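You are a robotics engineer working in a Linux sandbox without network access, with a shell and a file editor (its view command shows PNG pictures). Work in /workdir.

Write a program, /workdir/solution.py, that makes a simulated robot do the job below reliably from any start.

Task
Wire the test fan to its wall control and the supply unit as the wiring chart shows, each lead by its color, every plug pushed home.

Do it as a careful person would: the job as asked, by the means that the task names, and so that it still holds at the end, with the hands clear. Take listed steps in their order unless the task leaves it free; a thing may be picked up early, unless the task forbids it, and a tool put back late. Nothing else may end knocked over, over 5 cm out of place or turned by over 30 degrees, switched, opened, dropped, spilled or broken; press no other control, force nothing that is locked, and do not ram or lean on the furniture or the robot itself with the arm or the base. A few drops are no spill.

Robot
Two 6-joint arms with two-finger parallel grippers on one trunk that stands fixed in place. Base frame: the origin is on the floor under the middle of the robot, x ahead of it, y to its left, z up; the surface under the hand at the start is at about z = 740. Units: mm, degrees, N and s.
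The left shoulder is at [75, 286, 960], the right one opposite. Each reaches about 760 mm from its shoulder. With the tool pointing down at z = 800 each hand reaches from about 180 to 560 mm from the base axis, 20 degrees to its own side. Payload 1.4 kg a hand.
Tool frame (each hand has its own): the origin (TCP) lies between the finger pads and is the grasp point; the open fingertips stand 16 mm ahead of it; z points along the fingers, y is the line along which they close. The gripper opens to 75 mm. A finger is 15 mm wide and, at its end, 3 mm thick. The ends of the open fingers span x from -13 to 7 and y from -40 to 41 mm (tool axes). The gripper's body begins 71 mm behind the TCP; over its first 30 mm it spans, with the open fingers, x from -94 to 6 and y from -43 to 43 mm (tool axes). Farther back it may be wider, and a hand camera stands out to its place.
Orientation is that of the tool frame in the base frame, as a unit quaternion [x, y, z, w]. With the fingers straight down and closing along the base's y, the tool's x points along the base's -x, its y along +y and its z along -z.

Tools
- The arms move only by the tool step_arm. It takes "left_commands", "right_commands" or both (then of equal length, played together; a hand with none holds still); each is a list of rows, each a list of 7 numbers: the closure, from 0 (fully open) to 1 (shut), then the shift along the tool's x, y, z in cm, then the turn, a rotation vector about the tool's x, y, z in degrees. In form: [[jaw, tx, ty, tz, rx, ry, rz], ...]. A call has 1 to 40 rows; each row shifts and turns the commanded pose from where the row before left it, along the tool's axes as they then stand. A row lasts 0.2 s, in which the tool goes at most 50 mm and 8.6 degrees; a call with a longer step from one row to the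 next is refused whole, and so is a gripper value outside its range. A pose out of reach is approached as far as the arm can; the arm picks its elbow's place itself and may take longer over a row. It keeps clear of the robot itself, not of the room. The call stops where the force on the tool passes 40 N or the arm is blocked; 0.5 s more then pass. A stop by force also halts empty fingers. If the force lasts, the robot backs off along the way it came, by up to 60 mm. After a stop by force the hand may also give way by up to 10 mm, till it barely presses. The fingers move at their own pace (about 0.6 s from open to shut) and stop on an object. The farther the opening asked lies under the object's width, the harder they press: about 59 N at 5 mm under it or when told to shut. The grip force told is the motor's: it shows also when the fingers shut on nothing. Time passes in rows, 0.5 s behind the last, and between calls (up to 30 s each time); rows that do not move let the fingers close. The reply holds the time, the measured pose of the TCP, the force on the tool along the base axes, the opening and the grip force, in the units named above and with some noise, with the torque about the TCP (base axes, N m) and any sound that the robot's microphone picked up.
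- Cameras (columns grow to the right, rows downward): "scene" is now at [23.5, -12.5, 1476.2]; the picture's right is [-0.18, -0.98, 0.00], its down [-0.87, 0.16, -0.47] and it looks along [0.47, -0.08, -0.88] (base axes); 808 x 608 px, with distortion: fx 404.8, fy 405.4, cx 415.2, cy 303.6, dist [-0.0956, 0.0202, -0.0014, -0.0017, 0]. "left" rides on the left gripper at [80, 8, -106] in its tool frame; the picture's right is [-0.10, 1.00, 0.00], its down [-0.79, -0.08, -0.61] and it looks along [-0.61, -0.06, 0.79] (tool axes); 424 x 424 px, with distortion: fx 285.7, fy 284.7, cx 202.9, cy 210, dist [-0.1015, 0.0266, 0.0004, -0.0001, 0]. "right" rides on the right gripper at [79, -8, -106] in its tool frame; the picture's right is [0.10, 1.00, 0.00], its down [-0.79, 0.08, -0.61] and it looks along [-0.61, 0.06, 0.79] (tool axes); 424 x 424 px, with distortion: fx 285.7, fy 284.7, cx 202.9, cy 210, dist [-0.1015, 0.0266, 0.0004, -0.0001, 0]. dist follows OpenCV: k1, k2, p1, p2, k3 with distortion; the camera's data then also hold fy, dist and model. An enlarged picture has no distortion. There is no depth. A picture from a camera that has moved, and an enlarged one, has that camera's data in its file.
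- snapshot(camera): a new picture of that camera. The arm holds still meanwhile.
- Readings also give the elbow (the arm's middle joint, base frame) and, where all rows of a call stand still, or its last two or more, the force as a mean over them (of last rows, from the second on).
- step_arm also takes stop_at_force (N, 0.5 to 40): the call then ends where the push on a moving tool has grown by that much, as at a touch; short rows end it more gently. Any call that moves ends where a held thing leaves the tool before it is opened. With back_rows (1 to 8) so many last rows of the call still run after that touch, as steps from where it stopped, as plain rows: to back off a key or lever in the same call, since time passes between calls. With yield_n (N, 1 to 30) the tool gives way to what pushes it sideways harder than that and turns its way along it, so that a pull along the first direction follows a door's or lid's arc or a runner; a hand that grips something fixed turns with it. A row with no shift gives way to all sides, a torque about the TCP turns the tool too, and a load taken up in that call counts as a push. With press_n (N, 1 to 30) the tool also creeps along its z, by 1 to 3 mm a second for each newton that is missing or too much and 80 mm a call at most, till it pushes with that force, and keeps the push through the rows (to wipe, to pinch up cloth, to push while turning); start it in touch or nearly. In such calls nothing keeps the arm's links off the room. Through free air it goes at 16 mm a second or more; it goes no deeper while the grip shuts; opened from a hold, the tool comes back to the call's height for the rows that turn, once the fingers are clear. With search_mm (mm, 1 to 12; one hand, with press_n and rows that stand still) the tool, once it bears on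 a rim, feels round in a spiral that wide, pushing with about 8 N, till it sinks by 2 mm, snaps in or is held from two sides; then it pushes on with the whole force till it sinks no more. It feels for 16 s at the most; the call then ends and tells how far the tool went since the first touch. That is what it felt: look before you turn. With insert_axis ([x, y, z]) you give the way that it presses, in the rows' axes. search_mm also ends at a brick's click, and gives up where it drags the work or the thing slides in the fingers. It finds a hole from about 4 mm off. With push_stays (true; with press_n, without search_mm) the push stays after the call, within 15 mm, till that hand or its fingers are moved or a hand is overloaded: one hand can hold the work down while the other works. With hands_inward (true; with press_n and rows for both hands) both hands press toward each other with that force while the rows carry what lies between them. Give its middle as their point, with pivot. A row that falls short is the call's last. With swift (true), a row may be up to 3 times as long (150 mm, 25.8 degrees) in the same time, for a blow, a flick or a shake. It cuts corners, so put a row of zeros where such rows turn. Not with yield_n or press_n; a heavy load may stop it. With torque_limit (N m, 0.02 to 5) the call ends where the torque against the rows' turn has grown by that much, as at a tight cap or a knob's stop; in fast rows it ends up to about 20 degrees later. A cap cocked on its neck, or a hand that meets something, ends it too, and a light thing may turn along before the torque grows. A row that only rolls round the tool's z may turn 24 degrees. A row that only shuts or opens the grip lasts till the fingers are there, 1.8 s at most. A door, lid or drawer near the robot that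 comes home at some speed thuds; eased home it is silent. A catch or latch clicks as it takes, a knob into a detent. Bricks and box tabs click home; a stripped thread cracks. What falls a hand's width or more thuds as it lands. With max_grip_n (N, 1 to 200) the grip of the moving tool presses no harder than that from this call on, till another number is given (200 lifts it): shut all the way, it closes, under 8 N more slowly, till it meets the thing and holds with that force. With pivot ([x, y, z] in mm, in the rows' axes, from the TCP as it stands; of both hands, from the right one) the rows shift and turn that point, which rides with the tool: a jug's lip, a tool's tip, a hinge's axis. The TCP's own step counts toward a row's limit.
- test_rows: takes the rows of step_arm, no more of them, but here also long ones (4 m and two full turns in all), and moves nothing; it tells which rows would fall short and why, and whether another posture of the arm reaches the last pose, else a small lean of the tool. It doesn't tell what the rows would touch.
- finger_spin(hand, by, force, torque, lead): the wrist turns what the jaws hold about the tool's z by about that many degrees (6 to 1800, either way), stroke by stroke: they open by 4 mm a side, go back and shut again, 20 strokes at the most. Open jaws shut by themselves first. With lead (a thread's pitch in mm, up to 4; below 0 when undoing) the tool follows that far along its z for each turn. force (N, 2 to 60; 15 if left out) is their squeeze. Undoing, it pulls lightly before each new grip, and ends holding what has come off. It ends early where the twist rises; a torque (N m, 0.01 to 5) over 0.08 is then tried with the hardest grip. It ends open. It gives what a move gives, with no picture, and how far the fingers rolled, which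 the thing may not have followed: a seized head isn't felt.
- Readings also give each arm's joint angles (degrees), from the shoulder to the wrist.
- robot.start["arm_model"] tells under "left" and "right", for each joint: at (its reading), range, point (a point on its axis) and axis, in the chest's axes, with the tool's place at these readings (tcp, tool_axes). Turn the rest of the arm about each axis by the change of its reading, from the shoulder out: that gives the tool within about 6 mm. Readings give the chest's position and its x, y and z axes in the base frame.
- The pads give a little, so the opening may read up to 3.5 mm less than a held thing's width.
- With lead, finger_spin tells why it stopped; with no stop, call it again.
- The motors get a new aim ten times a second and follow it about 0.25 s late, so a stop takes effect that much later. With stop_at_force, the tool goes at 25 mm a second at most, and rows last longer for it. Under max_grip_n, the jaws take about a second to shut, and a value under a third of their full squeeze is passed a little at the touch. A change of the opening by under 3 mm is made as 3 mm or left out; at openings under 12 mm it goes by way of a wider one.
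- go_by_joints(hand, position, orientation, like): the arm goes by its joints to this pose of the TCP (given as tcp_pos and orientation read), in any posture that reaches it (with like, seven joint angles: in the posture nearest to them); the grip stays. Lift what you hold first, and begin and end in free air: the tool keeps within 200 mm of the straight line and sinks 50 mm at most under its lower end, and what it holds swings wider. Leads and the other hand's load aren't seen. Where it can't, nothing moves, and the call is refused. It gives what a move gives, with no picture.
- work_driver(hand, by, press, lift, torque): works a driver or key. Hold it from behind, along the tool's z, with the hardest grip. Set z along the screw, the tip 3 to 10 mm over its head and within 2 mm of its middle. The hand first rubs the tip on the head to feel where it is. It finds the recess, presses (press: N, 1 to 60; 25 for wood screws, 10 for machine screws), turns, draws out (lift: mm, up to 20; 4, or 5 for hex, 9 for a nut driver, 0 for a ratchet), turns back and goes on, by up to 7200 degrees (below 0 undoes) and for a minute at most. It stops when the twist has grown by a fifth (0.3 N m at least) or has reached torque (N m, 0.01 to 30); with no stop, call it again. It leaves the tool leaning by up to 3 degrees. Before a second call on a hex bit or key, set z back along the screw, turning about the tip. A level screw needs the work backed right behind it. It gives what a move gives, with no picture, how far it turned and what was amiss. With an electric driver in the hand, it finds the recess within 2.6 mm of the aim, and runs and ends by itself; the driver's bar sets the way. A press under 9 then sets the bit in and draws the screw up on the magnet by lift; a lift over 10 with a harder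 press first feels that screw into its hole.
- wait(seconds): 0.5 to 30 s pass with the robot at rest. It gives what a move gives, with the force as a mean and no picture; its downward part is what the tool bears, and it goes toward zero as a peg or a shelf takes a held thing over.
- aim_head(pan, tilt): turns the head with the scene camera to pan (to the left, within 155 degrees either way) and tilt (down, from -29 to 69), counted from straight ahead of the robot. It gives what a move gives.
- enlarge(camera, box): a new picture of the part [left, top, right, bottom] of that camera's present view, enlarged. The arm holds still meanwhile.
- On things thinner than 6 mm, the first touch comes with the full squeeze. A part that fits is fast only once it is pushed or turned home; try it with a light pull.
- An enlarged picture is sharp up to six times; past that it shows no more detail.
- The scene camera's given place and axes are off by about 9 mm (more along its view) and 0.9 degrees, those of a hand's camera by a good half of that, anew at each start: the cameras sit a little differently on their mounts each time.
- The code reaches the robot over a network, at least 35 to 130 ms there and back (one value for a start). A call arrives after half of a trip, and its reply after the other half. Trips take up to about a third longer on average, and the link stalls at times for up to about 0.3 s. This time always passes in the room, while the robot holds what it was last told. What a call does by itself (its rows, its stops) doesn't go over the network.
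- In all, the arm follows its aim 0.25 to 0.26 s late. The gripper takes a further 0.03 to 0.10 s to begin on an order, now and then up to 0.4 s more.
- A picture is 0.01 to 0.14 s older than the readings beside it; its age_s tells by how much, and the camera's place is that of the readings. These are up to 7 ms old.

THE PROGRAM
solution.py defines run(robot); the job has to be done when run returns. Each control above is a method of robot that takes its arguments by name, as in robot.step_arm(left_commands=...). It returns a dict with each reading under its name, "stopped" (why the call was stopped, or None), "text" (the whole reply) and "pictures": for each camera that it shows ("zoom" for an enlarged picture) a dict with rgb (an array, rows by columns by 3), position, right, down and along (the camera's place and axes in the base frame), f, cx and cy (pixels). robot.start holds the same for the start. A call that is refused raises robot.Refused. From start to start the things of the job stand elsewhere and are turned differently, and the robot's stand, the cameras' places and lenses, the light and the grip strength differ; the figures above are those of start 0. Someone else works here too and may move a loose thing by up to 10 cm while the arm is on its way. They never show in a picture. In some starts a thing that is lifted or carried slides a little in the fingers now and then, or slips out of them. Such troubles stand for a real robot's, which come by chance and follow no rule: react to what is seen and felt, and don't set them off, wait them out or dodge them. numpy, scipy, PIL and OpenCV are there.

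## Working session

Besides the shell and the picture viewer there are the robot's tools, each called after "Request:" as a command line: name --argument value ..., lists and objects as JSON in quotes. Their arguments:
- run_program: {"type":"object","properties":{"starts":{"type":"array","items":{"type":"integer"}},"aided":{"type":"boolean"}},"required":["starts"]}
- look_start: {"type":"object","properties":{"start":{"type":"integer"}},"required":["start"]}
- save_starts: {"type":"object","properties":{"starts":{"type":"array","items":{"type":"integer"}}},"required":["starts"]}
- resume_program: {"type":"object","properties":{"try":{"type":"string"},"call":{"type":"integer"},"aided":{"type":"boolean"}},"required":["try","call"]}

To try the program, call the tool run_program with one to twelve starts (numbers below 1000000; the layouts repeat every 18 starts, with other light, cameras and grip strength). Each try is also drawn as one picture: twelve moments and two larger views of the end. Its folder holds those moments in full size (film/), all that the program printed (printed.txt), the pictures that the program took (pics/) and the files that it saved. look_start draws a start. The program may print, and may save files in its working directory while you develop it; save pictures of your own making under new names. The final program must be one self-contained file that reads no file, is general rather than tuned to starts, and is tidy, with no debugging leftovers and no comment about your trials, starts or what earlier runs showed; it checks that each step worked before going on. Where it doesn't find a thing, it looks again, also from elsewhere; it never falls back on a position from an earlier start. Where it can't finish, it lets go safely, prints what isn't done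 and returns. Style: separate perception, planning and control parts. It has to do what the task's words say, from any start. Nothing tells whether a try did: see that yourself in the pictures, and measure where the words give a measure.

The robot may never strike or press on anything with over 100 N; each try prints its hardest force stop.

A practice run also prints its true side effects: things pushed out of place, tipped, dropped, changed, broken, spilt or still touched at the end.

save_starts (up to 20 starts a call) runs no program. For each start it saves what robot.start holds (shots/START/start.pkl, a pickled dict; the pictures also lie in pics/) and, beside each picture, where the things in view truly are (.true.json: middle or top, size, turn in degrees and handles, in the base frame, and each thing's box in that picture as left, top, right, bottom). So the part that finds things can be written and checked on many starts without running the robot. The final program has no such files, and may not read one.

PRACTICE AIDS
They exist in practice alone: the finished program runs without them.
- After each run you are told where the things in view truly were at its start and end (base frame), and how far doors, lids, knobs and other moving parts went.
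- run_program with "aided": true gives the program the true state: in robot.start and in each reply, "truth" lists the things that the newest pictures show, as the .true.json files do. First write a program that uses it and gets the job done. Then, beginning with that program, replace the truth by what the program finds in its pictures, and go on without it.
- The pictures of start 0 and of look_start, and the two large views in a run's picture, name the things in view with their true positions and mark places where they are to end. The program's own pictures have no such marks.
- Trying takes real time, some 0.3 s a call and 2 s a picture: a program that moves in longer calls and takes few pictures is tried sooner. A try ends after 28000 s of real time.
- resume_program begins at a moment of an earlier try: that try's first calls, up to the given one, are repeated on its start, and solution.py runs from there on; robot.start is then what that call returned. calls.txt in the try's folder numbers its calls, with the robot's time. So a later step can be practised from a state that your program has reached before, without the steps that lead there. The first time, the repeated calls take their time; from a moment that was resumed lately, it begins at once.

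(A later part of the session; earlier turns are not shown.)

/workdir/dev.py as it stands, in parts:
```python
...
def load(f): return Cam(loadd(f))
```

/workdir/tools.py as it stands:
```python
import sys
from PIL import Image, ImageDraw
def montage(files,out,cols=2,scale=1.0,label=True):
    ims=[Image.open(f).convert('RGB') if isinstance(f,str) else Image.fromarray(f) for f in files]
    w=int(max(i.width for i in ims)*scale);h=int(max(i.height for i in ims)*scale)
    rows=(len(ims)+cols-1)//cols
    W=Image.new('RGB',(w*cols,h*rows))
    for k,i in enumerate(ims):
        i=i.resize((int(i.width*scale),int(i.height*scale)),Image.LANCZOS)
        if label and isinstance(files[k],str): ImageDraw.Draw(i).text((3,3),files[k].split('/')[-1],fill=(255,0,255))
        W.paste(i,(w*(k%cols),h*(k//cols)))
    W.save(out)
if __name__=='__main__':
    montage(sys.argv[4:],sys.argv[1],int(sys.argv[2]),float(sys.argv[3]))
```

```bash
cd /workdir && cat src/p9* && cat exp/hooks.py exp/logger.py exp/short.py dev2.py
```

```text
# ======================================================================================
# Job
# ======================================================================================

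class Job:
    """Looks at the bench, does the best next action, and so on till every plug is home."""
    MOST_ACTIONS = 60
    HEAD_AIMS = ((0, 55), (-45, 55), (45, 55), (0, 35))
    SEEN_HOME, SEEN_OUT = 0.5, 3.0  # gaps up to which a plug looks home, without and with a snap heard

    def __init__(self, robot):
        self.link = Link(robot)
        self.arms = {hand: Arm(self.link, hand) for hand in HANDS}
        self.scene, self.base = None, np.eye(4)
        self.leads, self.gaps, self.snapped = [], {}, set()
        self.oriented, self.tried, self.misses = set(), Counter(), []

    @property
    def room(self):
        return Room(self.base, self.gaps)

    @property
    def undone(self):
        return [socket for socket in range(len(SOCKETS)) if self.gaps.get(socket) != 0]

    def plugs_beside(self, socket=None):
        return [shift(SOCKETS[other] - X * gap) for other, gap in self.gaps.items() if other != socket]

    def close_up(self, centre, half):
        return View(self.link.picture("scene", self.scene.box_around(box_corners(centre, half))), self.scene.pose)

    def find_bench(self, first_aim=None):
        """Place the scene camera in the bench frame; gives the base's pose there."""
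        for aim in (first_aim, *self.HEAD_AIMS):
            if aim:
                self.link.call("aim_head", pan=aim[0], tilt=aim[1])
            self.scene = View(self.link.picture("scene"))
            for guess in guess_benches(self.scene):
                self.scene.pose = inverse(guess) @ self.scene.given_pose
                correction = confirm_bench(self.close_up(SOCKETS.mean(0), (30, 300, 60)))
                if correction is not None:
                    self.scene.pose = correction @ self.scene.pose
                    bench = guess @ inverse(correction)
                    return inverse(level_pose((*bench[:2, 3], BENCH_TOP), heading(bench[:3, 0])))
        raise Trouble("the units with their sockets don't show anywhere")

    def check_sockets(self):
        """See which sockets hold a plug, and by what gap each plug stands out."""
        self.gaps = {}
        for sockets in UNIT_SOCKETS:
            view = self.close_up(SOCKETS[sockets].mean(0) - X * 20, (40, 100, 10))
            for socket in sockets:
                gap = socket_gap(view, socket)
                if gap is not None:
                    self.gaps[socket] = gap * (gap > (self.SEEN_OUT if socket in self.snapped else self.SEEN_HOME))
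        self.snapped -= set(self.undone)

    def survey(self):
        """See, with both arms parked, how the plugs sit and the leads lie."""
        self.check_sockets()
        view = top_view([self.close_up((-100, y, 0), (200, 175, 1)) for y in (70, -250, -570)])
        hands = [moved(arm.pose, hand_outline(FULL_OPENING)) for arm in self.arms.values()]
        plate = moved(self.scene.pose @ inverse(self.scene.given_pose), box_corners(*ROBOT_PLATE))
        self.leads = find_leads(view, view.beside([plate, *hands]), {socket: WIRING[socket] for socket in self.gaps})

    def next_action(self):
        """The best action whose whole route the robot holds to be in reach; None if there is none."""
        calibrations = {hand: arm.calibration for hand, arm in self.arms.items() if hand in self.oriented}
        planner = Planner(self.room, calibrations, WIRING, self.leads, self.gaps, self.tried, self.misses)
        for action in planner.actions():
            route = planner.whole_route(action)
            if route is not None and self.arms[action.hand].reaches(route):
                return action
        return None

    def orient(self, arm):
        """Let an arm learn from several views of the sockets how its readings are off."""
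        arm.set_opening(FULL_OPENING)
        for pose in self.room.outlooks(arm.calibration):
            if arm.reaches(self.room.route(arm.calibration, arm.pose, pose)[0]):
                arm.travel(self.room, pose)
                if not arm.mount_known:
                    arm.measure_mount(View(self.link.picture(arm.hand)))
                if take_bearings(arm, self.plugs_beside(), 19 if arm.hand in self.oriented else 35):
                    self.oriented.add(arm.hand)

    def relay(self, arm, action):
        arm.set_opening(action.opening)
        arm.travel(self.room, HOVER @ action.taken)
        try:
            found = take_lead(arm, action.colour, action.taken, self.leads)
            arm.move(shift(Z * 35) @ arm.pose, speed=12)
            lay_down(arm, self.room, found @ action.laid)
        except Trouble:
            self.misses.append(action.taken[:3, 3])
            raise
        finally:
            arm.open_to(action.opening)
        for socket, colour in enumerate(WIRING):
            self.tried[PlugIn, socket] *= colour != action.colour

    def plug_in(self, arm, action):
        (above, _), (before, _) = action.stations
        others = self.plugs_beside(action.socket)
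        arm.set_opening(PLUG_OPENING)
        arm.travel(self.room, above)
        take_plug(arm, action.colour, action.plug)
        arm.move(HOVER @ arm.pose, speed=14)
        insertion = Insertion(arm, action.socket, action.roll, others)
        for _ in range(3):
            arm.travel(self.room, before, carrying=True)
            take_bearings(arm, [*others, arm.pose @ inverse(PLUG_GRASP)], 16)
            insertion.line_up()
            if insertion.attempt(insertion.approach, insertion.feel_for_hole, insertion.press_home):
                return self.leave_plug(arm, action, insertion)
        raise Trouble(f"the {action.colour} plug doesn't go into its socket")

    def push_home(self, arm, action):
        (before, _), = action.stations
        arm.set_opening(RELEASE_OPENING)
        arm.travel(self.room, before)
        take_bearings(arm, self.plugs_beside(), 16)
        insertion = Insertion(arm, action.socket, action.roll, self.plugs_beside(action.socket))
        try:
            insertion.take_hold(action.gap)
            insertion.attempt(insertion.press_home)
        finally:
            self.leave_plug(arm, action, insertion)

    def leave_plug(self, arm, action, insertion):
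        if insertion.snapped:
            self.snapped.add(action.socket)
        else:
            self.tried[action.hand, action.socket, np.sign(action.roll)] += 1
        arm.open_to(RELEASE_OPENING)
        arm.move(arm.pose @ OFF_PLUG, speed=7)

    def withdraw(self, arm):
        """Lay down what the hand still holds, and park the arm."""
        if arm.closure == 1:
            with reported("While laying a plug down"):
                if arm.opening > THINNEST_HOLD and arm.pose[2, 3] > 20:
                    arm.move(shift((-25, 0, 15)) @ arm.pose, speed=10)
                    spot = np.clip(arm.pose[:3, 3], (BENCH_FRONT + 100, -550, BODY_RADIUS), (-90, 100, BODY_RADIUS))
                    lay_down(arm, self.room, level_pose(spot, heading(arm.pose[:3, 2])) @ PLUG_GRASP)
        for _ in range(3):
            with reported("While lifting the hand"):
                if arm.opening < CORD_OPENING - 2:
                    arm.open_to(RELEASE_OPENING)
                x, _, z = arm.pose[:3, 3]
                if z < (150 if x > -60 else 45):
                    arm.move((STAND_OFF if x > -60 and z > 20 else HOVER) @ arm.pose, speed=15)
            with reported("While parking"):
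                return arm.park(self.room)
        raise Trouble(f"the {arm.hand} arm can't be drawn back")

    def do(self, action):
        arm = self.arms[action.hand]
        self.tried.update([action.colour, (type(action), action.colour if isinstance(action, Relay) else action.socket)])
        try:
            with reported(f"With the {action.colour} lead"):
                {PlugIn: self.plug_in, PushHome: self.push_home, Relay: self.relay}[type(action)](arm, action)
        finally:
            self.withdraw(arm)

    def work(self):
        for arm in reversed(self.arms.values()):
            arm.move(*arm.calibration.joint_path(arm.pose, arm.calibration.pose_at(PARKED)))
        self.base = self.find_bench()
        for arm in self.arms.values():
            arm.calibration.base = self.base
            with reported("While taking bearings"):
                self.orient(arm)
            self.withdraw(arm)
        pan = self.link.reading["head pan, tilt"][0]
        other_aims = [(pan - 25, 55), (pan + 25, 55), (pan, 68)]
        self.survey()
        for _ in range(self.MOST_ACTIONS):
            if not self.undone:
                return
            action = self.next_action()
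            if action is not None:
                self.do(action)
            elif other_aims:
                self.find_bench(other_aims.pop())
            else:
                raise Trouble("no way shows to get at the remaining plugs")
            self.survey()


def run(robot):
    job = Job(robot)
    with reported("Giving up"):
        job.work()
    for socket in job.undone:
        print(f"Not done: no {WIRING[socket]} plug is home in socket {socket + 1} from the left.")
    if not job.undone:
        print("All ten plugs are home.")

# ---- dev hooks (not part of the final program)
def _describe(a):
    n=type(a).__name__
    if n=='Relay': return '%s %s %s at %s op %d lean %s by %s yaw %.0f'%(n,a.hand,a.colour,a.taken[:2,3].round(),a.opening,np.degrees(np.arcsin(a.taken[2,:2])).round(),(a.laid-a.taken)[:2,3].round(),turn_of(a.laid@inverse(a.taken))[2])
    return '%s %s %s ->%d roll %d'%(n,a.hand,a.colour,a.socket,a.roll)+(' from %s %.0f'%(a.plug[:2,3].round(),heading(a.plug[:3,0])) if n=='PlugIn' else ' gap %.1f'%a.gap)
_L=[None]
def _n():
    L=_L[0]; return len(L.log) if isinstance(L,Logged) else L.i
def _wrap(owner,name,after=None,before=None):
    f=owner[name] if isinstance(owner,dict) else getattr(owner,name)
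    def g(*a,**k):
        if before: before(*a,**k)
        r=f(*a,**k)
        if after: after(r,*a,**k)
        return r
    owner.__setitem__(name,g) if isinstance(owner,dict) else setattr(owner,name,g)
_wrap(Job,'do',before=lambda j,a:print('== %d t%.0f'%(_n(),j.link.reading['clock']),_describe(a)),after=lambda r,j,a:isinstance(_L[0],Logged) and _L[0].save())
_wrap(Job,'survey',after=lambda r,j:print('-- %d survey'%_n(),' '.join('%s:%d%s'%(l.colour,arc_lengths(l.cord)[-1],''.join('S' if l.sockets[e] is not None else 'p' if l.plugs[e] is not None else '?' for e in(0,1))) for l in j.leads),{k:round(float(g),1) for k,g in j.gaps.items() if g}))
_wrap(Job,'leave_plug',before=lambda j,arm,a,i:print('   LEFT',a.socket,'snapped' if i.snapped else 'NOT snapped %.1f'%i.tip[0]))
def _lb(c,reading,pose,spread,lasting=True):
    if lasting: e=c.true_pose(reading); print('   %d learn'%_n(),spread[0],(pose-e)[:3,3].round(1),turn_of(pose@inverse(e)).round(1))
_wrap(Calibration,'learn',before=_lb)
_wrap(Insertion,'watch',after=lambda r,s:print('    %d d %.1f'%(_n(),s.tip[0]),s.spot[1:].round(1),'rear',s.on_axis(-24)[1:].round(1),'lag %.0f'%s.arm.lag[0]))
_wrap(Insertion,'push',after=lambda r,s,tip,force:print('     F',force.round(1),'SNAP' if s.snapped else ''))
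_wrap(globals(),'plug_in_hand',after=lambda r,*a,**k:print('   %d in hand'%_n(),off_grasp(r).round(1),turn_of(PLUG_GRASP@r).round(1)))
_wrap(globals(),'sight_plug',after=lambda r,v,f,c,e,*a:print('   %d sight'%_n(),None if r is None else ((body_middle(r)-body_middle(e)).round(1),turn_of(r@inverse(e)).round(0))))
_wrap(globals(),'sight_leads',after=lambda r,*a:print('   %d sight_leads'%_n(),r))
_wrap(globals(),'touch_down',after=lambda r,arm,h:print('   %d touch z %.1f lag %.1f'%(_n(),arm.pose[2,3],arm.lag[2])))
_wrap(Arm,'open_to',after=lambda r,arm,o:o==0 and print('   width',arm.opening))
_run=run
def run(robot):
    L=_L[0]=robot if type(robot).__name__=='Replay' else Logged(robot)
    try: _run(L)
    except Exception: _tb.print_exc()
    if L is not robot: L.save(); print(' \n'*3000)
_S=[]
_wrap(globals(),'find_leads',after=lambda r,v,*a:_S.append(dict(n=_n(),jpg=cv2.imencode('.jpg',v.rgb)[1],cam=dict(f=v.focus[0],cx=v.centre[0],cy=v.centre[1],position=v.pose[:3,3],right=-Y,down=-X,along=-Z),leads=[(l.colour,l.cord,l.plugs,l.sockets) for l in r])))
def _keep(r,j):
    _S[-1].update(action=None if r is None else (type(r).__name__,dict(vars(r))),base=j.base,gaps=dict(j.gaps),steady={h:a.calibration.steady.copy() for h,a in j.arms.items()})
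_wrap(Job,'next_action',after=_keep)
_wrap(Job,'survey',after=lambda r,j:_pickle.dump(_S,open(getattr(_L[0],'__dict__',{}).get('d','.')+'/surveys.pkl','wb')))
_C=[]; _K=[0]
_wrap(Link,'picture',after=lambda *a:_K.__setitem__(0,_K[0]+1))
def _case(name):
    def f(r,v,free,*a):
        if isinstance(v,list): a=(free,*a); v,free=v[-1]
        if r is None and 'sockets' in name: print('   %d %s None'%(_n(),name))
        a=[[(l.colour,l.cord,l.plugs,l.sockets) for l in x] if isinstance(x,list) and x and isinstance(x[0],Lead) else x for x in a]
        _C.append(dict(name=name,n=_n(),k=_K[0]-1,pose=v.pose.copy(),free=cv2.imencode('.png',np.uint8(free*255))[1],args=a,result=r,action=_S[-1].get('action') if _S else None))
    _wrap(globals(),name,after=f)
for _x in('sight_plug','sight_leads','fit_plug_in_hand','find_sockets','track_sockets'): _case(_x)
def _dump(*a):
    d=getattr(_L[0],'__dict__',{}).get('d','.'); _pickle.dump(_C,open(d+'/cases.pkl','wb'))
    if d=='.': _pickle.dump(_S,open('surveys.pkl','wb'))
_wrap(Job,'do',after=_dump)

_G={}
_wrap(globals(),'socket_gap',after=lambda r,v,s:_G.__setitem__(s,r))
_wrap(Job,'check_sockets',after=lambda r,j:print('   gaps',' '.join('-' if g is None else '%.1f'%g for g in _G.values())))

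import pickle as _pickle, time as _time, traceback as _tb
np.set_printoptions(precision=2,suppress=True,linewidth=200)
class Logged:
    def __init__(s,robot): s._r=robot; s.start=robot.start; s.Refused=robot.Refused; s.log=[]; s.truth=robot.start.get('truth')
    def __getattr__(s,name):
        def f(**k):
            try: r=getattr(s._r,name)(**k)
            except s.Refused: s.log.append((name,k,None,None)); raise
            if 'truth' in r: s.truth=r['truth']
            s.log.append((name,k,{a:(b if a!='pictures' else {c:{x:y for x,y in d.items() if x!='rgb'} for c,d in b.items()}) for a,b in r.items()},None))
            return r
        return f
    def save(s): _pickle.dump(s.log,open('log.pkl','wb')); _pickle.dump(dict(s.start),open('start.pkl','wb'))
Job.MOST_ACTIONS=34
import sys,glob,os,pickle,json,time; sys.path.insert(0,"/workdir")
for _f in sorted(glob.glob('/workdir/src/p*.py')): exec(compile(open(_f).read(),_f,'exec'))
from PIL import Image
from tools import montage
np.set_printoptions(precision=2,suppress=True,linewidth=170)
def loadd(f):
    f=f.replace('.png','').replace('.json','')
    d=json.load(open(f+'.json')); d['rgb']=np.array(Image.open(f+'.png').convert('RGB')); return d
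def rpose(r,h): return pose_of(r[h+'_tcp_pos'],Rotation.from_quat(r[h+'_orientation']).as_matrix())
def dots(im,px,col,r=0):
    for p in np.reshape(px,(-1,2)):
        if r: cv2.circle(im,(int(round(p[0])),int(round(p[1]))),r,col,1)
        elif 0<=round(p[0])<im.shape[1] and 0<=round(p[1])<im.shape[0]: im[int(round(p[1])),int(round(p[0]))]=col
def oldlog(d):
    L=pickle.load(open(d+'/log.pkl','rb')); fs=[f for f in sorted(glob.glob(d+'/pics/*.png')) if '/000_' not in f]; r=None;k=0
    for i,(n,kw,rep,cmd) in enumerate(L):
        if 'left_tcp_pos' in rep: r=rep
        if n in('snapshot','enlarge'): yield fs[k],kw['camera'],r,cmd; k+=1
if os.path.exists('/workdir/pics/m.png'): os.remove('/workdir/pics/m.png')
def mount_of(s,h):
    st=pickle.load(open(f'/workdir/shots/{s}/start.pkl','rb'))
    v=View(st['pictures'][h]); v.pose=inverse(rpose(st,h)@shift(HEEL))@v.given_pose
    return fit_camera_mount(v,st[h+'_width'])
def up(v,k=2,gain=1):
    return cv2.resize(np.clip(v.rgb*float(gain),0,255).astype(np.uint8),None,fx=k,fy=k,interpolation=cv2.INTER_CUBIC)
class Replay:
    """plays a logged run back to the program"""
    class Refused(Exception): pass
    class End(BaseException): pass
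    def __init__(s,d,stop=None):
        s.d=d; s.L=pickle.load(open(d+'/log.pkl','rb')); s.i=0; s.stop=stop
        if os.path.exists(d+'/start.pkl'): s.start=pickle.load(open(d+'/start.pkl','rb'))
        else: s.start=pickle.load(open('/workdir/shots/%s/start.pkl'%d.split('start')[-1],'rb'))
        s.fs=[f for f in sorted(glob.glob(d+'/pics/*.png'),key=lambda f:int(os.path.basename(f).split('_')[0])) if '/000_' not in f]; s.k=0
    def __getattr__(s,name):
        def f(**k):
            if s.i>=len(s.L) or s.i==s.stop: raise Replay.End()
            n,kw,rep,_=s.L[s.i]; s.i+=1
            if n!=name: print('replay diverges at',s.i,n,name); raise Replay.End()
            if rep is None: raise s.Refused('logged refusal')
            rep=dict(rep)
            if n in('snapshot','enlarge'):
                s.file=s.fs[s.k]; s.k+=1
                rep['pictures']={c:dict(d,rgb=np.array(Image.open(s.file).convert('RGB'))) for c,d in rep['pictures'].items()}
            return rep
        return f
COL=dict(green=(0,255,0),white=(255,0,255),black=(255,255,0),red=(0,255,255),blue=(255,128,0))
def draw_leads(v,leads,im=None):
    im=v.rgb.copy() if im is None else im
    for l in leads:
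        dots(im,v.project(l.cord[::2]),COL[l.colour],1)
        for e in l.loose:
            if l.plugs[e] is not None: a,b=np.int32(v.project(moved(l.plugs[e],[(-30,0,0),(14,0,0)]))); cv2.arrowedLine(im,tuple(a),tuple(b),COL[l.colour],2,tipLength=.3)
            else: dots(im,v.project(l.cord[-e]),COL[l.colour],14)
    return im
def describe(a):
    n=type(a).__name__
    if n=='Relay': return '%s %s %s at %s op %d lean %s by %s yaw %.0f'%(n,a.hand,a.colour,a.taken[:2,3].round(),a.opening,np.degrees(np.arcsin(a.taken[2,:2])).round(),(a.laid-a.taken)[:2,3].round(),turn_of(a.laid@inverse(a.taken))[2])
    return '%s %s %s ->%d roll %d'%(n,a.hand,a.colour,a.socket,a.roll)+(' from %s %.0f'%(a.plug[:2,3].round(),heading(a.plug[:3,0])) if n=='PlugIn' else '')

def sub(f,a,b):
    f=glob.glob('/workdir/src/'+f+'*')[0]; s=open(f).read(); assert s.count(a)==1,(f,a,s.count(a)); open(f,'w').write(s.replace(a,b))
def cases(name,runs='0*'):
    for f in sorted(glob.glob('/workdir/runs/%s/cases.pkl'%(runs.replace('_','_start') if '_' in runs else runs+'_*'))):
        d=os.path.dirname(f); fs=[x for x in sorted(glob.glob(d+'/pics/*.png'),key=lambda f:int(os.path.basename(f).split('_')[0])) if '/000_' not in x]
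        for c in pickle.load(open(f,'rb')):
            if c['name']==name and c['k']<len(fs): yield dict(c,file=fs[c['k']],dir=d,id=os.path.basename(d).replace('start','')+':%d'%c['n'])
def view_of(c): return View(loadd(c['file']),c['pose'].copy()),np.float32(cv2.imdecode(c['free'],0)/255)
def label(im,t,s=.6): cv2.putText(im,t,(3,int(28*s)),0,s,(0,0,0),3); cv2.putText(im,t,(3,int(28*s)),0,s,(255,255,0),1); return im

def planner_at(name,refind=False):
    d,k=name.split(':'); d='/workdir/runs/'+d.replace('_','_start'); S=pickle.load(open(d+'/surveys.pkl','rb')); s=S[int(k)]
    p=s if 'base' in s else S[int(k)-1]; st=pickle.load(open(d+'/start.pkl','rb'))
    arms={h:Calibration(Kinematics(st,h)) for h in HANDS if p['steady'][h].any()}
    for h,a in arms.items(): a.base=p['base']; a.steady=p['steady'][h]
    leads=[Lead(*l) for l in s['leads']]; gaps={x:0 for l in leads for x in l.sockets if x is not None}
    v=View(dict(s['cam'],rgb=cv2.imdecode(s['jpg'],1)))
    if refind: leads=find_leads(v,v.beside([]),{x:WIRING[x] for x in gaps})
    return Planner(Room(p['base'],gaps),arms,WIRING,leads,gaps,Counter(),[]),v
```

```bash
cd /workdir && cat sv.py sm.py && python3 sm.py 016 && LEADS=1 python3 sv.py 0.62 016_4:0,2,10,29 016_6:0,2,11,33
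```

```text
# python3 sv.py scale run:i,j,k run:i ...: surveys with the previous action and previous lead drawn
exec(open('/workdir/dev2.py').read())
ims=[]
for a in sys.argv[2:]:
    d,ks=a.split(':'); S=pickle.load(open('/workdir/runs/%s/surveys.pkl'%d.replace('_','_start'),'rb'))
    for k in (range(len(S)) if ks=='' else map(int,ks.split(','))):
        k%=len(S); s=S[k]; v=View(dict(s['cam'],rgb=cv2.imdecode(s['jpg'],1))); im=v.rgb.copy()
        if os.environ.get('LEADS'): draw_leads(v,[Lead(*l) for l in s['leads']],im)
        if k and S[k-1].get('action'):
            n,A=S[k-1]['action']
            for l in S[k-1]['leads']:
                if l[0]==A['colour']: dots(im,v.project(Lead(*l).marks[::2]),(255,255,0),2)
            if n=='Relay':
                for p,c in((A['taken'],(255,255,0)),(A['laid'],(255,0,255))): dots(im,v.project(p[:3,3]),c,12); dots(im,v.project(p[:3,3]),c,11)
        cv2.putText(im,'%s:%d n%d'%(d,k,s['n']),(10,40),0,1.3,(255,255,255),3); ims.append(im)
montage(ims,'/workdir/pics/m.png',min(2,len(ims)),float(sys.argv[1]))
# python3 sm.py 015 [starts]: one line per action
import sys,glob,re
for d in sorted(glob.glob('/workdir/runs/%s_*'%sys.argv[1]),key=lambda d:int(d.split('start')[1])):
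    if sys.argv[2:] and d.split('start')[1] not in sys.argv[2:]: continue
    out=[]; sv=''
    for l in open(d+'/printed.txt'):
        l=l.rstrip()
        if l.startswith('--'):
            p=l.split()[3:]; sv=' '.join(x for x in p if '?' in x)+''.join(' no-'+c for c in('black','blue','red','white','green') if c+':' not in l)+(l[l.index('{'):] if '{}' not in l else '')
        elif l.startswith('=='):
            p=l.split(); out.append('%d/%s %s%s%s'%(len([o for o in out if '/' in o[:4]]),p[1],'['+sv.strip()+']' if sv else '',{'Relay':'~','PlugIn':'','PushHome':'H'}[p[3]]+p[4][0],'-'+p[5] if p[3]=='Relay' else p[6][2:]))
        elif 'LEFT' in l: out[-1]+=' NOT '+l.split()[-1] if 'NOT' in l else ' ok'
        elif 'SNAP' in l: out[-1]+=' %dN'%float(re.findall(r'[\d.]+',l)[0])
        elif l and not l.startswith(' ') and not l.startswith('Not done'):
            t=re.sub(r'^(With the \w+ lead|At socket \d+): (the )?','',l).replace('; the commanded pose is now the measured one','').replace("arm didn't get there: ",'')
            t=re.sub(r"\w+ (plug|lead) isn't where it was seen",'UNSEEN',t); t=re.sub(r'stopped in row \d+ \(\w+ hand\): (the )?','',t)
            if not out: out.append('')
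            out[-1]+=' <'+t.rstrip('.')[:60]+'>'
    print('##',d.split('/')[-1],'|',' | '.join(out))
## 016_start1 | 0/31 [red:403p?]~l-red | 1/64 [black:331??]~r-black <UNSEEN> | 2/79 [black:331??]~r-black <UNSEEN> | 3/91 [black:331??]~r-black <UNSEEN> | 4/103 [black:331??]~r-black <UNSEEN> | 5/115 [black:331??]~r-black <UNSEEN> | 6/127 [black:331??]~r-black <UNSEEN> | 7/139 [black:331??]~r-black <UNSEEN> | 8/151 [black:331??]~r-blue | 9/184 [black:331??]l6 20N ok | 10/247 [black:327??]r5 20N ok | 11/325 [black:335??]~r-black | 12/358 [black:323??]l4 12N ok | 13/419 [black:323??]~r-red | 14/451 [black:307??]l8 24N ok | 15/518 [black:327??]~r-black <UNSEEN> | 16/533 [black:331??]r1
## 016_start2 | 0/31 r2 24N ok | 1/103 l3 15N ok | 2/165 ~l-blue | 3/197 ~l-blue | 4/228 ~l-blue | 5/259 l5 20N ok | 6/322 [blue:276S?]~r-blue | 7/355 l6 15N ok | 8/417 l4 18N ok | 9/473 ~r-red | 10/504 l8 12N ok | 11/560 l7 20N ok | 12/634 r1 15N ok | 13/692 r9 18N ok | 14/752 ~l-green | 15/782 l0 20N ok <All ten plugs are home>
## 016_start4 | 0/22 [black:327p? white:499p?]~r-black | 1/54 [white:499p?]r3 22N ok | 2/116 [black:302S? white:499p?]~r-black | 3/147 [black:307S? red:411p? white:499p?]~r-black <UNSEEN> | 4/159 [black:306S? red:411p? white:499p?]~r-black <UNSEEN> | 5/171 [black:306S? red:411p? white:499p?]~r-black <UNSEEN> | 6/183 [black:307S? red:411p? white:499p?]~r-black <UNSEEN> | 7/195 [black:306S? red:411p? white:499p?]~r-blue | 8/227 [black:303S? red:411p? white:491p?]r5 18N ok | 9/285 [black:299S? red:411p? white:495p?]~r-blue | 10/315 [black:295S? red:411p? white:491p?]r6 15N ok | 11/372 [black:299S? red:407p? white:495p?]~r-black <UNSEEN> | 12/384 [black:299S? red:411p? white:495p?]r4 18N ok | 13/452 [black:300S? red:379S? white:491p?]~r-red | 14/482 [black:300S? white:495p?]r8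 <right force on the tool passed its limit at 40 N (the readin> | 15/503 [black:300S? white:495p?]r8 12N ok | 16/563 [black:300S? white:491p?]~r-black <UNSEEN> | 17/575 [black:300S? white:491p?]~r-white | 18/608 [black:300S? white:491p?]r1 15N ok | 19/667 [black:300S? white:465S?]~r-white | 20/699 [black:225S? white:471S?]~r-white | 21/732 [black:225S?]~r-white | 22/764 [black:296S?]r7 26N ok | 23/833 [black:293S?]~r-black <UNSEEN> | 24/847 [black:293S?]r0 15N ok | 25/913 [black:289S? green:556S?]~r-green | 26/946 [black:293S?]~r-green | 27/979 [black:293S?]~r-green | 28/1012 [black:293S? green:539S?]~r-green | 29/1044 [green:551S?]~r-green | 30/1075 r2 20N ok | 31/1148 ~r-green | 32/1180 ~r-green | 33/1212 ~r-green
## 016_start5 | 0/31 ~r-black | 1/62 r2 <fingers don't get down beside the black plug> | 2/100 r3 <right arm was blocked> NOT 25.2 | 3/181 ~r-black | 4/215 r2 15N ok | 5/272 l3 15N ok | 6/342 ~r-blue | 7/375 l6 18N ok | 8/433 l5 18N ok | 9/514 l8 <no plug shows between the fingers> | 10/533 l8 <left force on the tool passed its limit at 40 N (the reading> NOT 13.6 | 11/615 r4 18N ok | 12/671 [{8: 1.5}]Hr8 18N ok | 13/702 l1 15N ok | 14/769 [white:475S?]~r-white | 15/801 l7 20N ok | 16/880 r9 15N ok | 17/947 l0 15N ok <All ten plugs are home>
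## 016_start6 | 0/31 ~l-black | 1/65 l3 22N ok | 2/138 [black:254S?]~l-black <UNSEEN> | 3/150 [black:254S?]~l-black | 4/181 [black:303S?]~r-black <UNSEEN> | 5/194 [black:275S?]~l-black <UNSEEN> | 6/206 [black:279S?]~r-black <UNSEEN> | 7/219 [black:275S?]l6 15N ok | 8/286 [black:311S?]l5 12N ok | 9/350 ~l-black | 10/382 ~l-red | 11/415 [white:391?p]~l-red | 12/447 [white:391p? green:579p?]l4 18N ok | 13/506 [white:391p?]~l-red | 14/539 [black:164S?]~r-red | 15/571 [black:237S?]l8 <fingers don't get down beside the red plug> | 16/616 [black:255S?]~l-black <UNSEEN> | 17/628 [black:259S?]l8 <left force on the tool passed its limit at 40 N (the reading> NOT 3.6 | 18/705 [red:386S?]l1 26N ok | 19/771 [red:385S?]~r-white <UNSEEN> | 20/786 [red:385S?]~r-white | 21/819 [red:385S?]l7 15N ok | 22/875 ~l-black | 23/906 [black:259S?]~l-red | 24/936 r9 22N ok | 25/1000 [black:255S?]~l-green | 26/1032 [black:255S?]l0 15N ok | 27/1101 [black:279S?]~l-black <UNSEEN> | 28/1113 [black:303S?]~l-red | 29/1143 [black:276S?]~l-black <UNSEEN> | 30/1155 [black:276S?]~l-red | 31/1186 [black:287S?]~l-black <UNSEEN> | 32/1198 ~r-red | 33/1230 [black:282S?]~l-black <UNSEEN>
## 016_start8 | 0/29 r2 20N ok | 1/94 l3 20N ok | 2/156 ~r-blue | 3/187 r6 18N ok | 4/258 r5 15N ok | 5/319 l8 18N ok | 6/386 r4 12N ok | 7/440 [white:495p?]r7 15N ok | 8/509 [white:474S?]~l-white | 9/541 [white:476S?]~r-white | 10/577 r1 18N ok | 11/640 l0 22N ok | 12/707 l9 22N ok <All ten plugs are home>
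## 016_start9 | 0/31 ~r-black | 1/63 r2 <right force on the tool passed its limit at 40 N (the readin> ok | 2/136 r3 26N ok | 3/209 r6 20N ok | 4/270 r5 <fingers don't get down beside the blue plug> | 5/314 ~r-blue | 6/346 r5 24N ok | 7/412 ~l-red | 8/444 ~r-red | 9/477 l4 20N ok | 10/548 r8 18N ok | 11/630 r1 12N ok | 12/690 r7 20N ok | 13/759 r0 18N ok | 14/818 r9 18N ok <All ten plugs are home>
## 016_start11 | 0/33 ~r-black | 1/64 r2 15N ok | 2/126 l3 15N ok | 3/191 l5 15N ok | 4/254 l6 <fingers don't get down beside the blue plug> | 5/293 l6 <fingers don't get down beside the blue plug> | 6/332 ~l-blue | 7/365 l6 20N ok | 8/437 l8 18N ok | 9/495 l4 12N ok | 10/551 l1 18N ok | 11/614 l7 <left force on the tool passed its limit at 40 N (the reading> NOT -0.5 | 12/691 [{7: 5.0}]Hr7 15N ok | 13/719 l0 18N ok | 14/785 r9 20N ok <All ten plugs are home>
## 016_start12 | 0/31 ~r-black | 1/59 r3 15N ok | 2/128 r2 15N ok | 3/194 l5 12N ok | 4/256 l6 18N ok | 5/316 l4 12N ok | 6/372 l8 22N ok | 7/449 l1 15N ok | 8/506 l7 12N ok | 9/580 r9 20N ok | 10/655 ~l-green | 11/688 l0 18N ok <All ten plugs are home>
## 016_start13 | 0/31 l3 20N ok | 1/104 ~l-black | 2/135 r2 <right out of reach> | 3/149 r2 <right out of reach> | 4/163 l2 15N ok | 5/218 l6 18N ok | 6/276 ~l-blue | 7/309 r5 12N ok | 8/368 l4 15N ok | 9/428 l8 <left force on the tool passed its limit at 40 N (the reading> NOT 13.7 | 10/502 l1 18N ok | 11/561 [white:477S?]~r-white | 12/589 l7 18N ok | 13/654 l0 18N ok | 14/717 l9 15N ok <All ten plugs are home>
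## 016_start15 | 0/31 r3 18N ok | 1/94 r2 22N ok | 2/181 ~l-blue | 3/214 ~r-blue | 4/247 l5 18N ok | 5/306 l6 24N ok | 6/379 r4 20N ok | 7/452 ~r-red | 8/484 ~r-red | 9/516 ~r-red | 10/547 ~r-red | 11/579 ~r-red | 12/613 ~r-red | 13/644 r1 15N ok | 14/704 l7 26N ok | 15/770 ~r-red | 16/802 r0 20N ok | 17/865 r9 20N ok | 18/937 ~r-red | 19/967 ~r-red | 20/997 ~r-red | 21/1027 ~r-red | 22/1057 ~r-red | 23/1087 ~r-red | 24/1118 ~r-red | 25/1148 ~r-red | 26/1179 ~r-red | 27/1211 ~r-red | 28/1243 ~r-red | 29/1275 l8 22N ok <All ten plugs are home>
## 016_start17 | 0/33 ~l-black | 1/65 r2 15N ok | 2/126 r3 20N ok | 3/185 r5 22N ok | 4/249 ~r-blue | 5/283 r6 15N ok | 6/359 l4 18N ok | 7/418 r8 22N ok | 8/484 r7 15N ok | 9/552 r1 18N ok | 10/623 r0 22N ok | 11/687 r9 20N ok <All ten plugs are home>
```

View /workdir/pics/m.png

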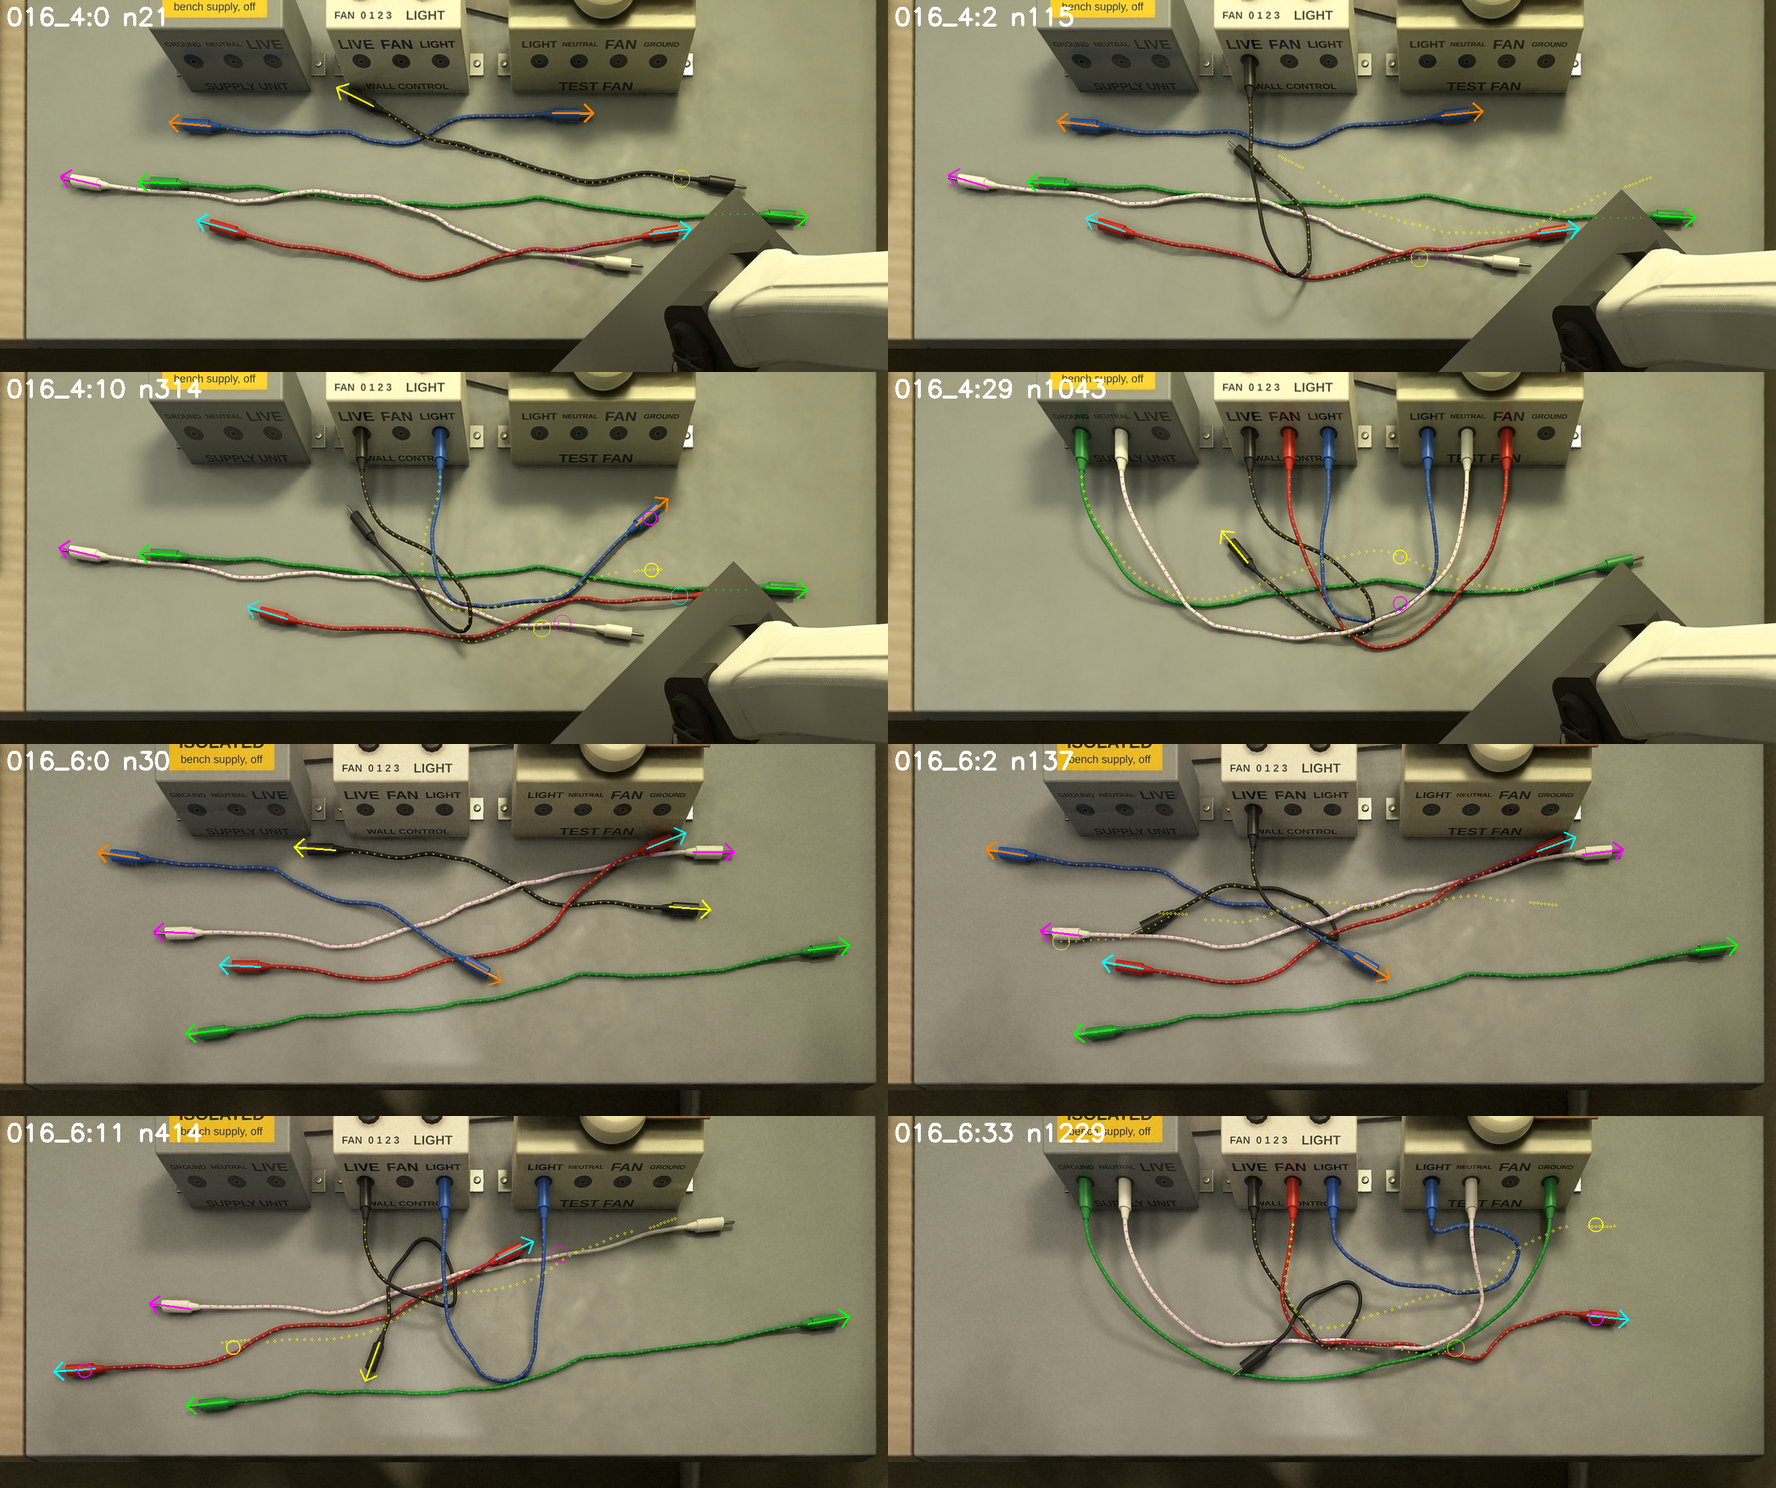

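```bash
cd /workdir && python3 - <<'E'
import pickle
L=pickle.load(open('runs/016_start6/log.pkl','rb')); S=pickle.load(open('runs/016_start6/surveys.pkl','rb'))
s=S[11]; print(s['n'], s.keys())
for i in range(s['n']-3,s['n']):
    print(L[i][0],L[i][1])
    for t in L[i][2].get('truth',[]): print('   ',t)
E
df -h /workdir | tail -1; free -g; du -sh runs/*  | tail -40
```

```text
414 dict_keys(['n', 'jpg', 'cam', 'leads', 'action', 'base', 'gaps', 'steady'])
enlarge {'camera': 'scene', 'box': [133, 240, 364, 414]}
    {'name': 'green test lead', 'centre': [320.0, -43.0, 742.0], 'corners': [[286.0, 261.0, 746.0], [369.0, -346.0, 746.0], [369.0, -346.0, 746.0], [286.0, 261.0, 746.0]], 'top_z': 746.0}
    {'name': 'green lead plug', 'centre': [284.0, 285.0, 746.0], 'size': [12.0, 12.0, 52.0], 'yaw': -172.0, 'tilt': 90, 'foot_top_z': [740.0, 752.0]}
    {'name': 'green lead plug', 'centre': [372.0, -370.0, 746.0], 'size': [12.0, 12.0, 52.0], 'yaw': -169.0, 'tilt': 90, 'foot_top_z': [740.0, 752.0]}
    {'name': 'white test lead', 'centre': [420.0, 38.0, 743.0], 'corners': [[388.0, 301.0, 746.0], [473.0, -224.0, 746.0], [473.0, -224.0, 746.0], [388.0, 301.0, 746.0]], 'top_z': 746.0}
    {'name': 'white lead plug', 'centre': [388.0, 325.0, 746.0], 'size': [12.0, 12.0, 52.0], 'yaw': -180.0, 'tilt': 90, 'foot_top_z': [740.0, 752.0]}
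    {'name': 'white lead plug', 'centre': [476.0, -248.0, 746.0], 'size': [12.0, 12.0, 52.0], 'yaw': -3.0, 'tilt': 90, 'foot_top_z': [740.0, 752.0]}
    {'name': 'red test lead', 'centre': [365.0, 192.0, 743.0], 'corners': [[322.0, 402.0, 746.0], [434.0, -13.0, 748.0], [434.0, -13.0, 748.0], [322.0, 402.0, 746.0]], 'top_z': 748.0}
    {'name': 'red lead plug', 'centre': [320.0, 426.0, 746.0], 'size': [12.0, 12.0, 52.0], 'yaw': -176.0, 'tilt': 90, 'foot_top_z': [739.0, 753.0]}
    {'name': 'red lead plug', 'centre': [445.0, -34.0, 747.0], 'size': [12.0, 12.0, 52.0], 'yaw': 40.0, 'tilt': 87, 'foot_top_z': [738.0, 755.0]}
    {'name': 'black test lead', 'centre': [415.0, 73.0, 755.0], 'corners': [[355.0, 104.0, 746.0], [390.0, 28.0, 747.0], [459.0, 48.0, 742.0], [459.0, 115.0, 785.0]], 'top_z': 785.0}
    {'name': 'black lead plug', 'centre': [332.0, 112.0, 746.0], 'size': [12.0, 12.0, 52.0], 'yaw': 70.0, 'tilt': 90, 'foot_top_z': [738.0, 754.0]}
    {'name': 'black lead plug', 'centre': [483.0, 115.0, 785.0], 'size': [12.0, 12.0, 52.0], 'yaw': 90.0, 'tilt': 90, 'foot_top_z': [776.0, 793.0]}
    {'name': 'blue test lead', 'centre': [376.0, -17.0, 763.0], 'corners': [[320.0, 0.0, 745.0], [317.0, -49.0, 745.0], [459.0, -65.0, 785.0], [459.0, 35.0, 784.0]], 'top_z': 785.0}
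    {'name': 'blue lead plug', 'centre': [483.0, 35.0, 785.0], 'size': [12.0, 12.0, 52.0], 'yaw': 94.0, 'tilt': 91, 'foot_top_z': [777.0, 792.0]}
    {'name': 'blue lead plug', 'centre': [483.0, -65.0, 785.0], 'size': [12.0, 12.0, 52.0], 'yaw': 79.0, 'tilt': 90, 'foot_top_z': [779.0, 791.0]}
enlarge {'camera': 'scene', 'box': [282, 243, 518, 421]}
    {'name': 'green test lead', 'centre': [320.0, -43.0, 742.0], 'corners': [[286.0, 261.0, 746.0], [369.0, -346.0, 746.0], [369.0, -346.0, 746.0], [286.0, 261.0, 746.0]], 'top_z': 746.0}
    {'name': 'green lead plug', 'centre': [284.0, 285.0, 746.0], 'size': [12.0, 12.0, 52.0], 'yaw': -172.0, 'tilt': 90, 'foot_top_z': [740.0, 752.0]}
    {'name': 'green lead plug', 'centre': [372.0, -370.0, 746.0], 'size': [12.0, 12.0, 52.0], 'yaw': -169.0, 'tilt': 90, 'foot_top_z': [740.0, 752.0]}
    {'name': 'white test lead', 'centre': [420.0, 38.0, 743.0], 'corners': [[388.0, 301.0, 746.0], [473.0, -224.0, 746.0], [473.0, -224.0, 746.0], [388.0, 301.0, 746.0]], 'top_z': 746.0}
    {'name': 'white lead plug', 'centre': [388.0, 325.0, 746.0], 'size': [12.0, 12.0, 52.0], 'yaw': -180.0, 'tilt': 90, 'foot_top_z': [740.0, 752.0]}
    {'name': 'white lead plug', 'centre': [476.0, -248.0, 746.0], 'size': [12.0, 12.0, 52.0], 'yaw': -3.0, 'tilt': 90, 'foot_top_z': [740.0, 752.0]}
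    {'name': 'red test lead', 'centre': [365.0, 192.0, 743.0], 'corners': [[322.0, 402.0, 746.0], [434.0, -13.0, 748.0], [434.0, -13.0, 748.0], [322.0, 402.0, 746.0]], 'top_z': 748.0}
    {'name': 'red lead plug', 'centre': [320.0, 426.0, 746.0], 'size': [12.0, 12.0, 52.0], 'yaw': -176.0, 'tilt': 90, 'foot_top_z': [739.0, 753.0]}
    {'name': 'red lead plug', 'centre': [445.0, -34.0, 747.0], 'size': [12.0, 12.0, 52.0], 'yaw': 40.0, 'tilt': 87, 'foot_top_z': [738.0, 755.0]}
    {'name': 'black test lead', 'centre': [415.0, 73.0, 755.0], 'corners': [[355.0, 104.0, 746.0], [390.0, 28.0, 747.0], [459.0, 48.0, 742.0], [459.0, 115.0, 785.0]], 'top_z': 785.0}
    {'name': 'black lead plug', 'centre': [332.0, 112.0, 746.0], 'size': [12.0, 12.0, 52.0], 'yaw': 70.0, 'tilt': 90, 'foot_top_z': [738.0, 754.0]}
    {'name': 'black lead plug', 'centre': [483.0, 115.0, 785.0], 'size': [12.0, 12.0, 52.0], 'yaw': 90.0, 'tilt': 90, 'foot_top_z': [776.0, 793.0]}
    {'name': 'blue test lead', 'centre': [376.0, -17.0, 763.0], 'corners': [[320.0, 0.0, 745.0], [317.0, -49.0, 745.0], [459.0, -65.0, 785.0], [459.0, 35.0, 784.0]], 'top_z': 785.0}
    {'name': 'blue lead plug', 'centre': [483.0, 35.0, 785.0], 'size': [12.0, 12.0, 52.0], 'yaw': 94.0, 'tilt': 91, 'foot_top_z': [777.0, 792.0]}
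    {'name': 'blue lead plug', 'centre': [483.0, -65.0, 785.0], 'size': [12.0, 12.0, 52.0], 'yaw': 79.0, 'tilt': 90, 'foot_top_z': [779.0, 791.0]}
enlarge {'camera': 'scene', 'box': [447, 248, 681, 424]}
    {'name': 'green test lead', 'centre': [320.0, -43.0, 742.0], 'corners': [[286.0, 261.0, 746.0], [369.0, -346.0, 746.0], [369.0, -346.0, 746.0], [286.0, 261.0, 746.0]], 'top_z': 746.0}
    {'name': 'green lead plug', 'centre': [284.0, 285.0, 746.0], 'size': [12.0, 12.0, 52.0], 'yaw': -172.0, 'tilt': 90, 'foot_top_z': [740.0, 752.0]}
    {'name': 'green lead plug', 'centre': [372.0, -370.0, 746.0], 'size': [12.0, 12.0, 52.0], 'yaw': -169.0, 'tilt': 90, 'foot_top_z': [740.0, 752.0]}
    {'name': 'white test lead', 'centre': [420.0, 38.0, 743.0], 'corners': [[388.0, 301.0, 746.0], [473.0, -224.0, 746.0], [473.0, -224.0, 746.0], [388.0, 301.0, 746.0]], 'top_z': 746.0}
    {'name': 'white lead plug', 'centre': [388.0, 325.0, 746.0], 'size': [12.0, 12.0, 52.0], 'yaw': -180.0, 'tilt': 90, 'foot_top_z': [740.0, 752.0]}
    {'name': 'white lead plug', 'centre': [476.0, -248.0, 746.0], 'size': [12.0, 12.0, 52.0], 'yaw': -3.0, 'tilt': 90, 'foot_top_z': [740.0, 752.0]}
    {'name': 'red test lead', 'centre': [365.0, 192.0, 743.0], 'corners': [[322.0, 402.0, 746.0], [434.0, -13.0, 748.0], [434.0, -13.0, 748.0], [322.0, 402.0, 746.0]], 'top_z': 748.0}
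    {'name': 'red lead plug', 'centre': [320.0, 426.0, 746.0], 'size': [12.0, 12.0, 52.0], 'yaw': -176.0, 'tilt': 90, 'foot_top_z': [739.0, 753.0]}
    {'name': 'red lead plug', 'centre': [445.0, -34.0, 747.0], 'size': [12.0, 12.0, 52.0], 'yaw': 40.0, 'tilt': 87, 'foot_top_z': [738.0, 755.0]}
    {'name': 'black test lead', 'centre': [415.0, 73.0, 755.0], 'corners': [[355.0, 104.0, 746.0], [390.0, 28.0, 747.0], [459.0, 48.0, 742.0], [459.0, 115.0, 785.0]], 'top_z': 785.0}
    {'name': 'black lead plug', 'centre': [332.0, 112.0, 746.0], 'size': [12.0, 12.0, 52.0], 'yaw': 70.0, 'tilt': 90, 'foot_top_z': [738.0, 754.0]}
    {'name': 'black lead plug', 'centre': [483.0, 115.0, 785.0], 'size': [12.0, 12.0, 52.0], 'yaw': 90.0, 'tilt': 90, 'foot_top_z': [776.0, 793.0]}
    {'name': 'blue test lead', 'centre': [376.0, -17.0, 763.0], 'corners': [[320.0, 0.0, 745.0], [317.0, -49.0, 745.0], [459.0, -65.0, 785.0], [459.0, 35.0, 784.0]], 'top_z': 785.0}
    {'name': 'blue lead plug', 'centre': [483.0, 35.0, 785.0], 'size': [12.0, 12.0, 52.0], 'yaw': 94.0, 'tilt': 91, 'foot_top_z': [777.0, 792.0]}
    {'name': 'blue lead plug', 'centre': [483.0, -65.0, 785.0], 'size': [12.0, 12.0, 52.0], 'yaw': 79.0, 'tilt': 90, 'foot_top_z': [779.0, 791.0]}
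/dev/vda        252G  4.6G   77G   6% /
               total        used        free      shared  buff/cache   available
Mem:               3           0           3           0           0           3
Swap:              0           0           0
18M	runs/013_start18
17M	runs/013_start19
16M	runs/013_start20
17M	runs/013_start21
18M	runs/013_start22
17M	runs/013_start24
18M	runs/013_start27
17M	runs/013_start29
17M	runs/013_start30
17M	runs/013_start31
18M	runs/013_start33
18M	runs/013_start34
157M	runs/015_start0
120M	runs/015_start1
153M	runs/015_start10
114M	runs/015_start14
163M	runs/015_start16
165M	runs/015_start3
133M	runs/015_start4
137M	runs/015_start7
117M	runs/016_start1
146M	runs/016_start11
122M	runs/016_start12
141M	runs/016_start13
208M	runs/016_start15
116M	runs/016_start17
137M	runs/016_start2
188M	runs/016_start4
165M	runs/016_start5
233M	runs/016_start6
133M	runs/016_start8
138M	runs/016_start9
```

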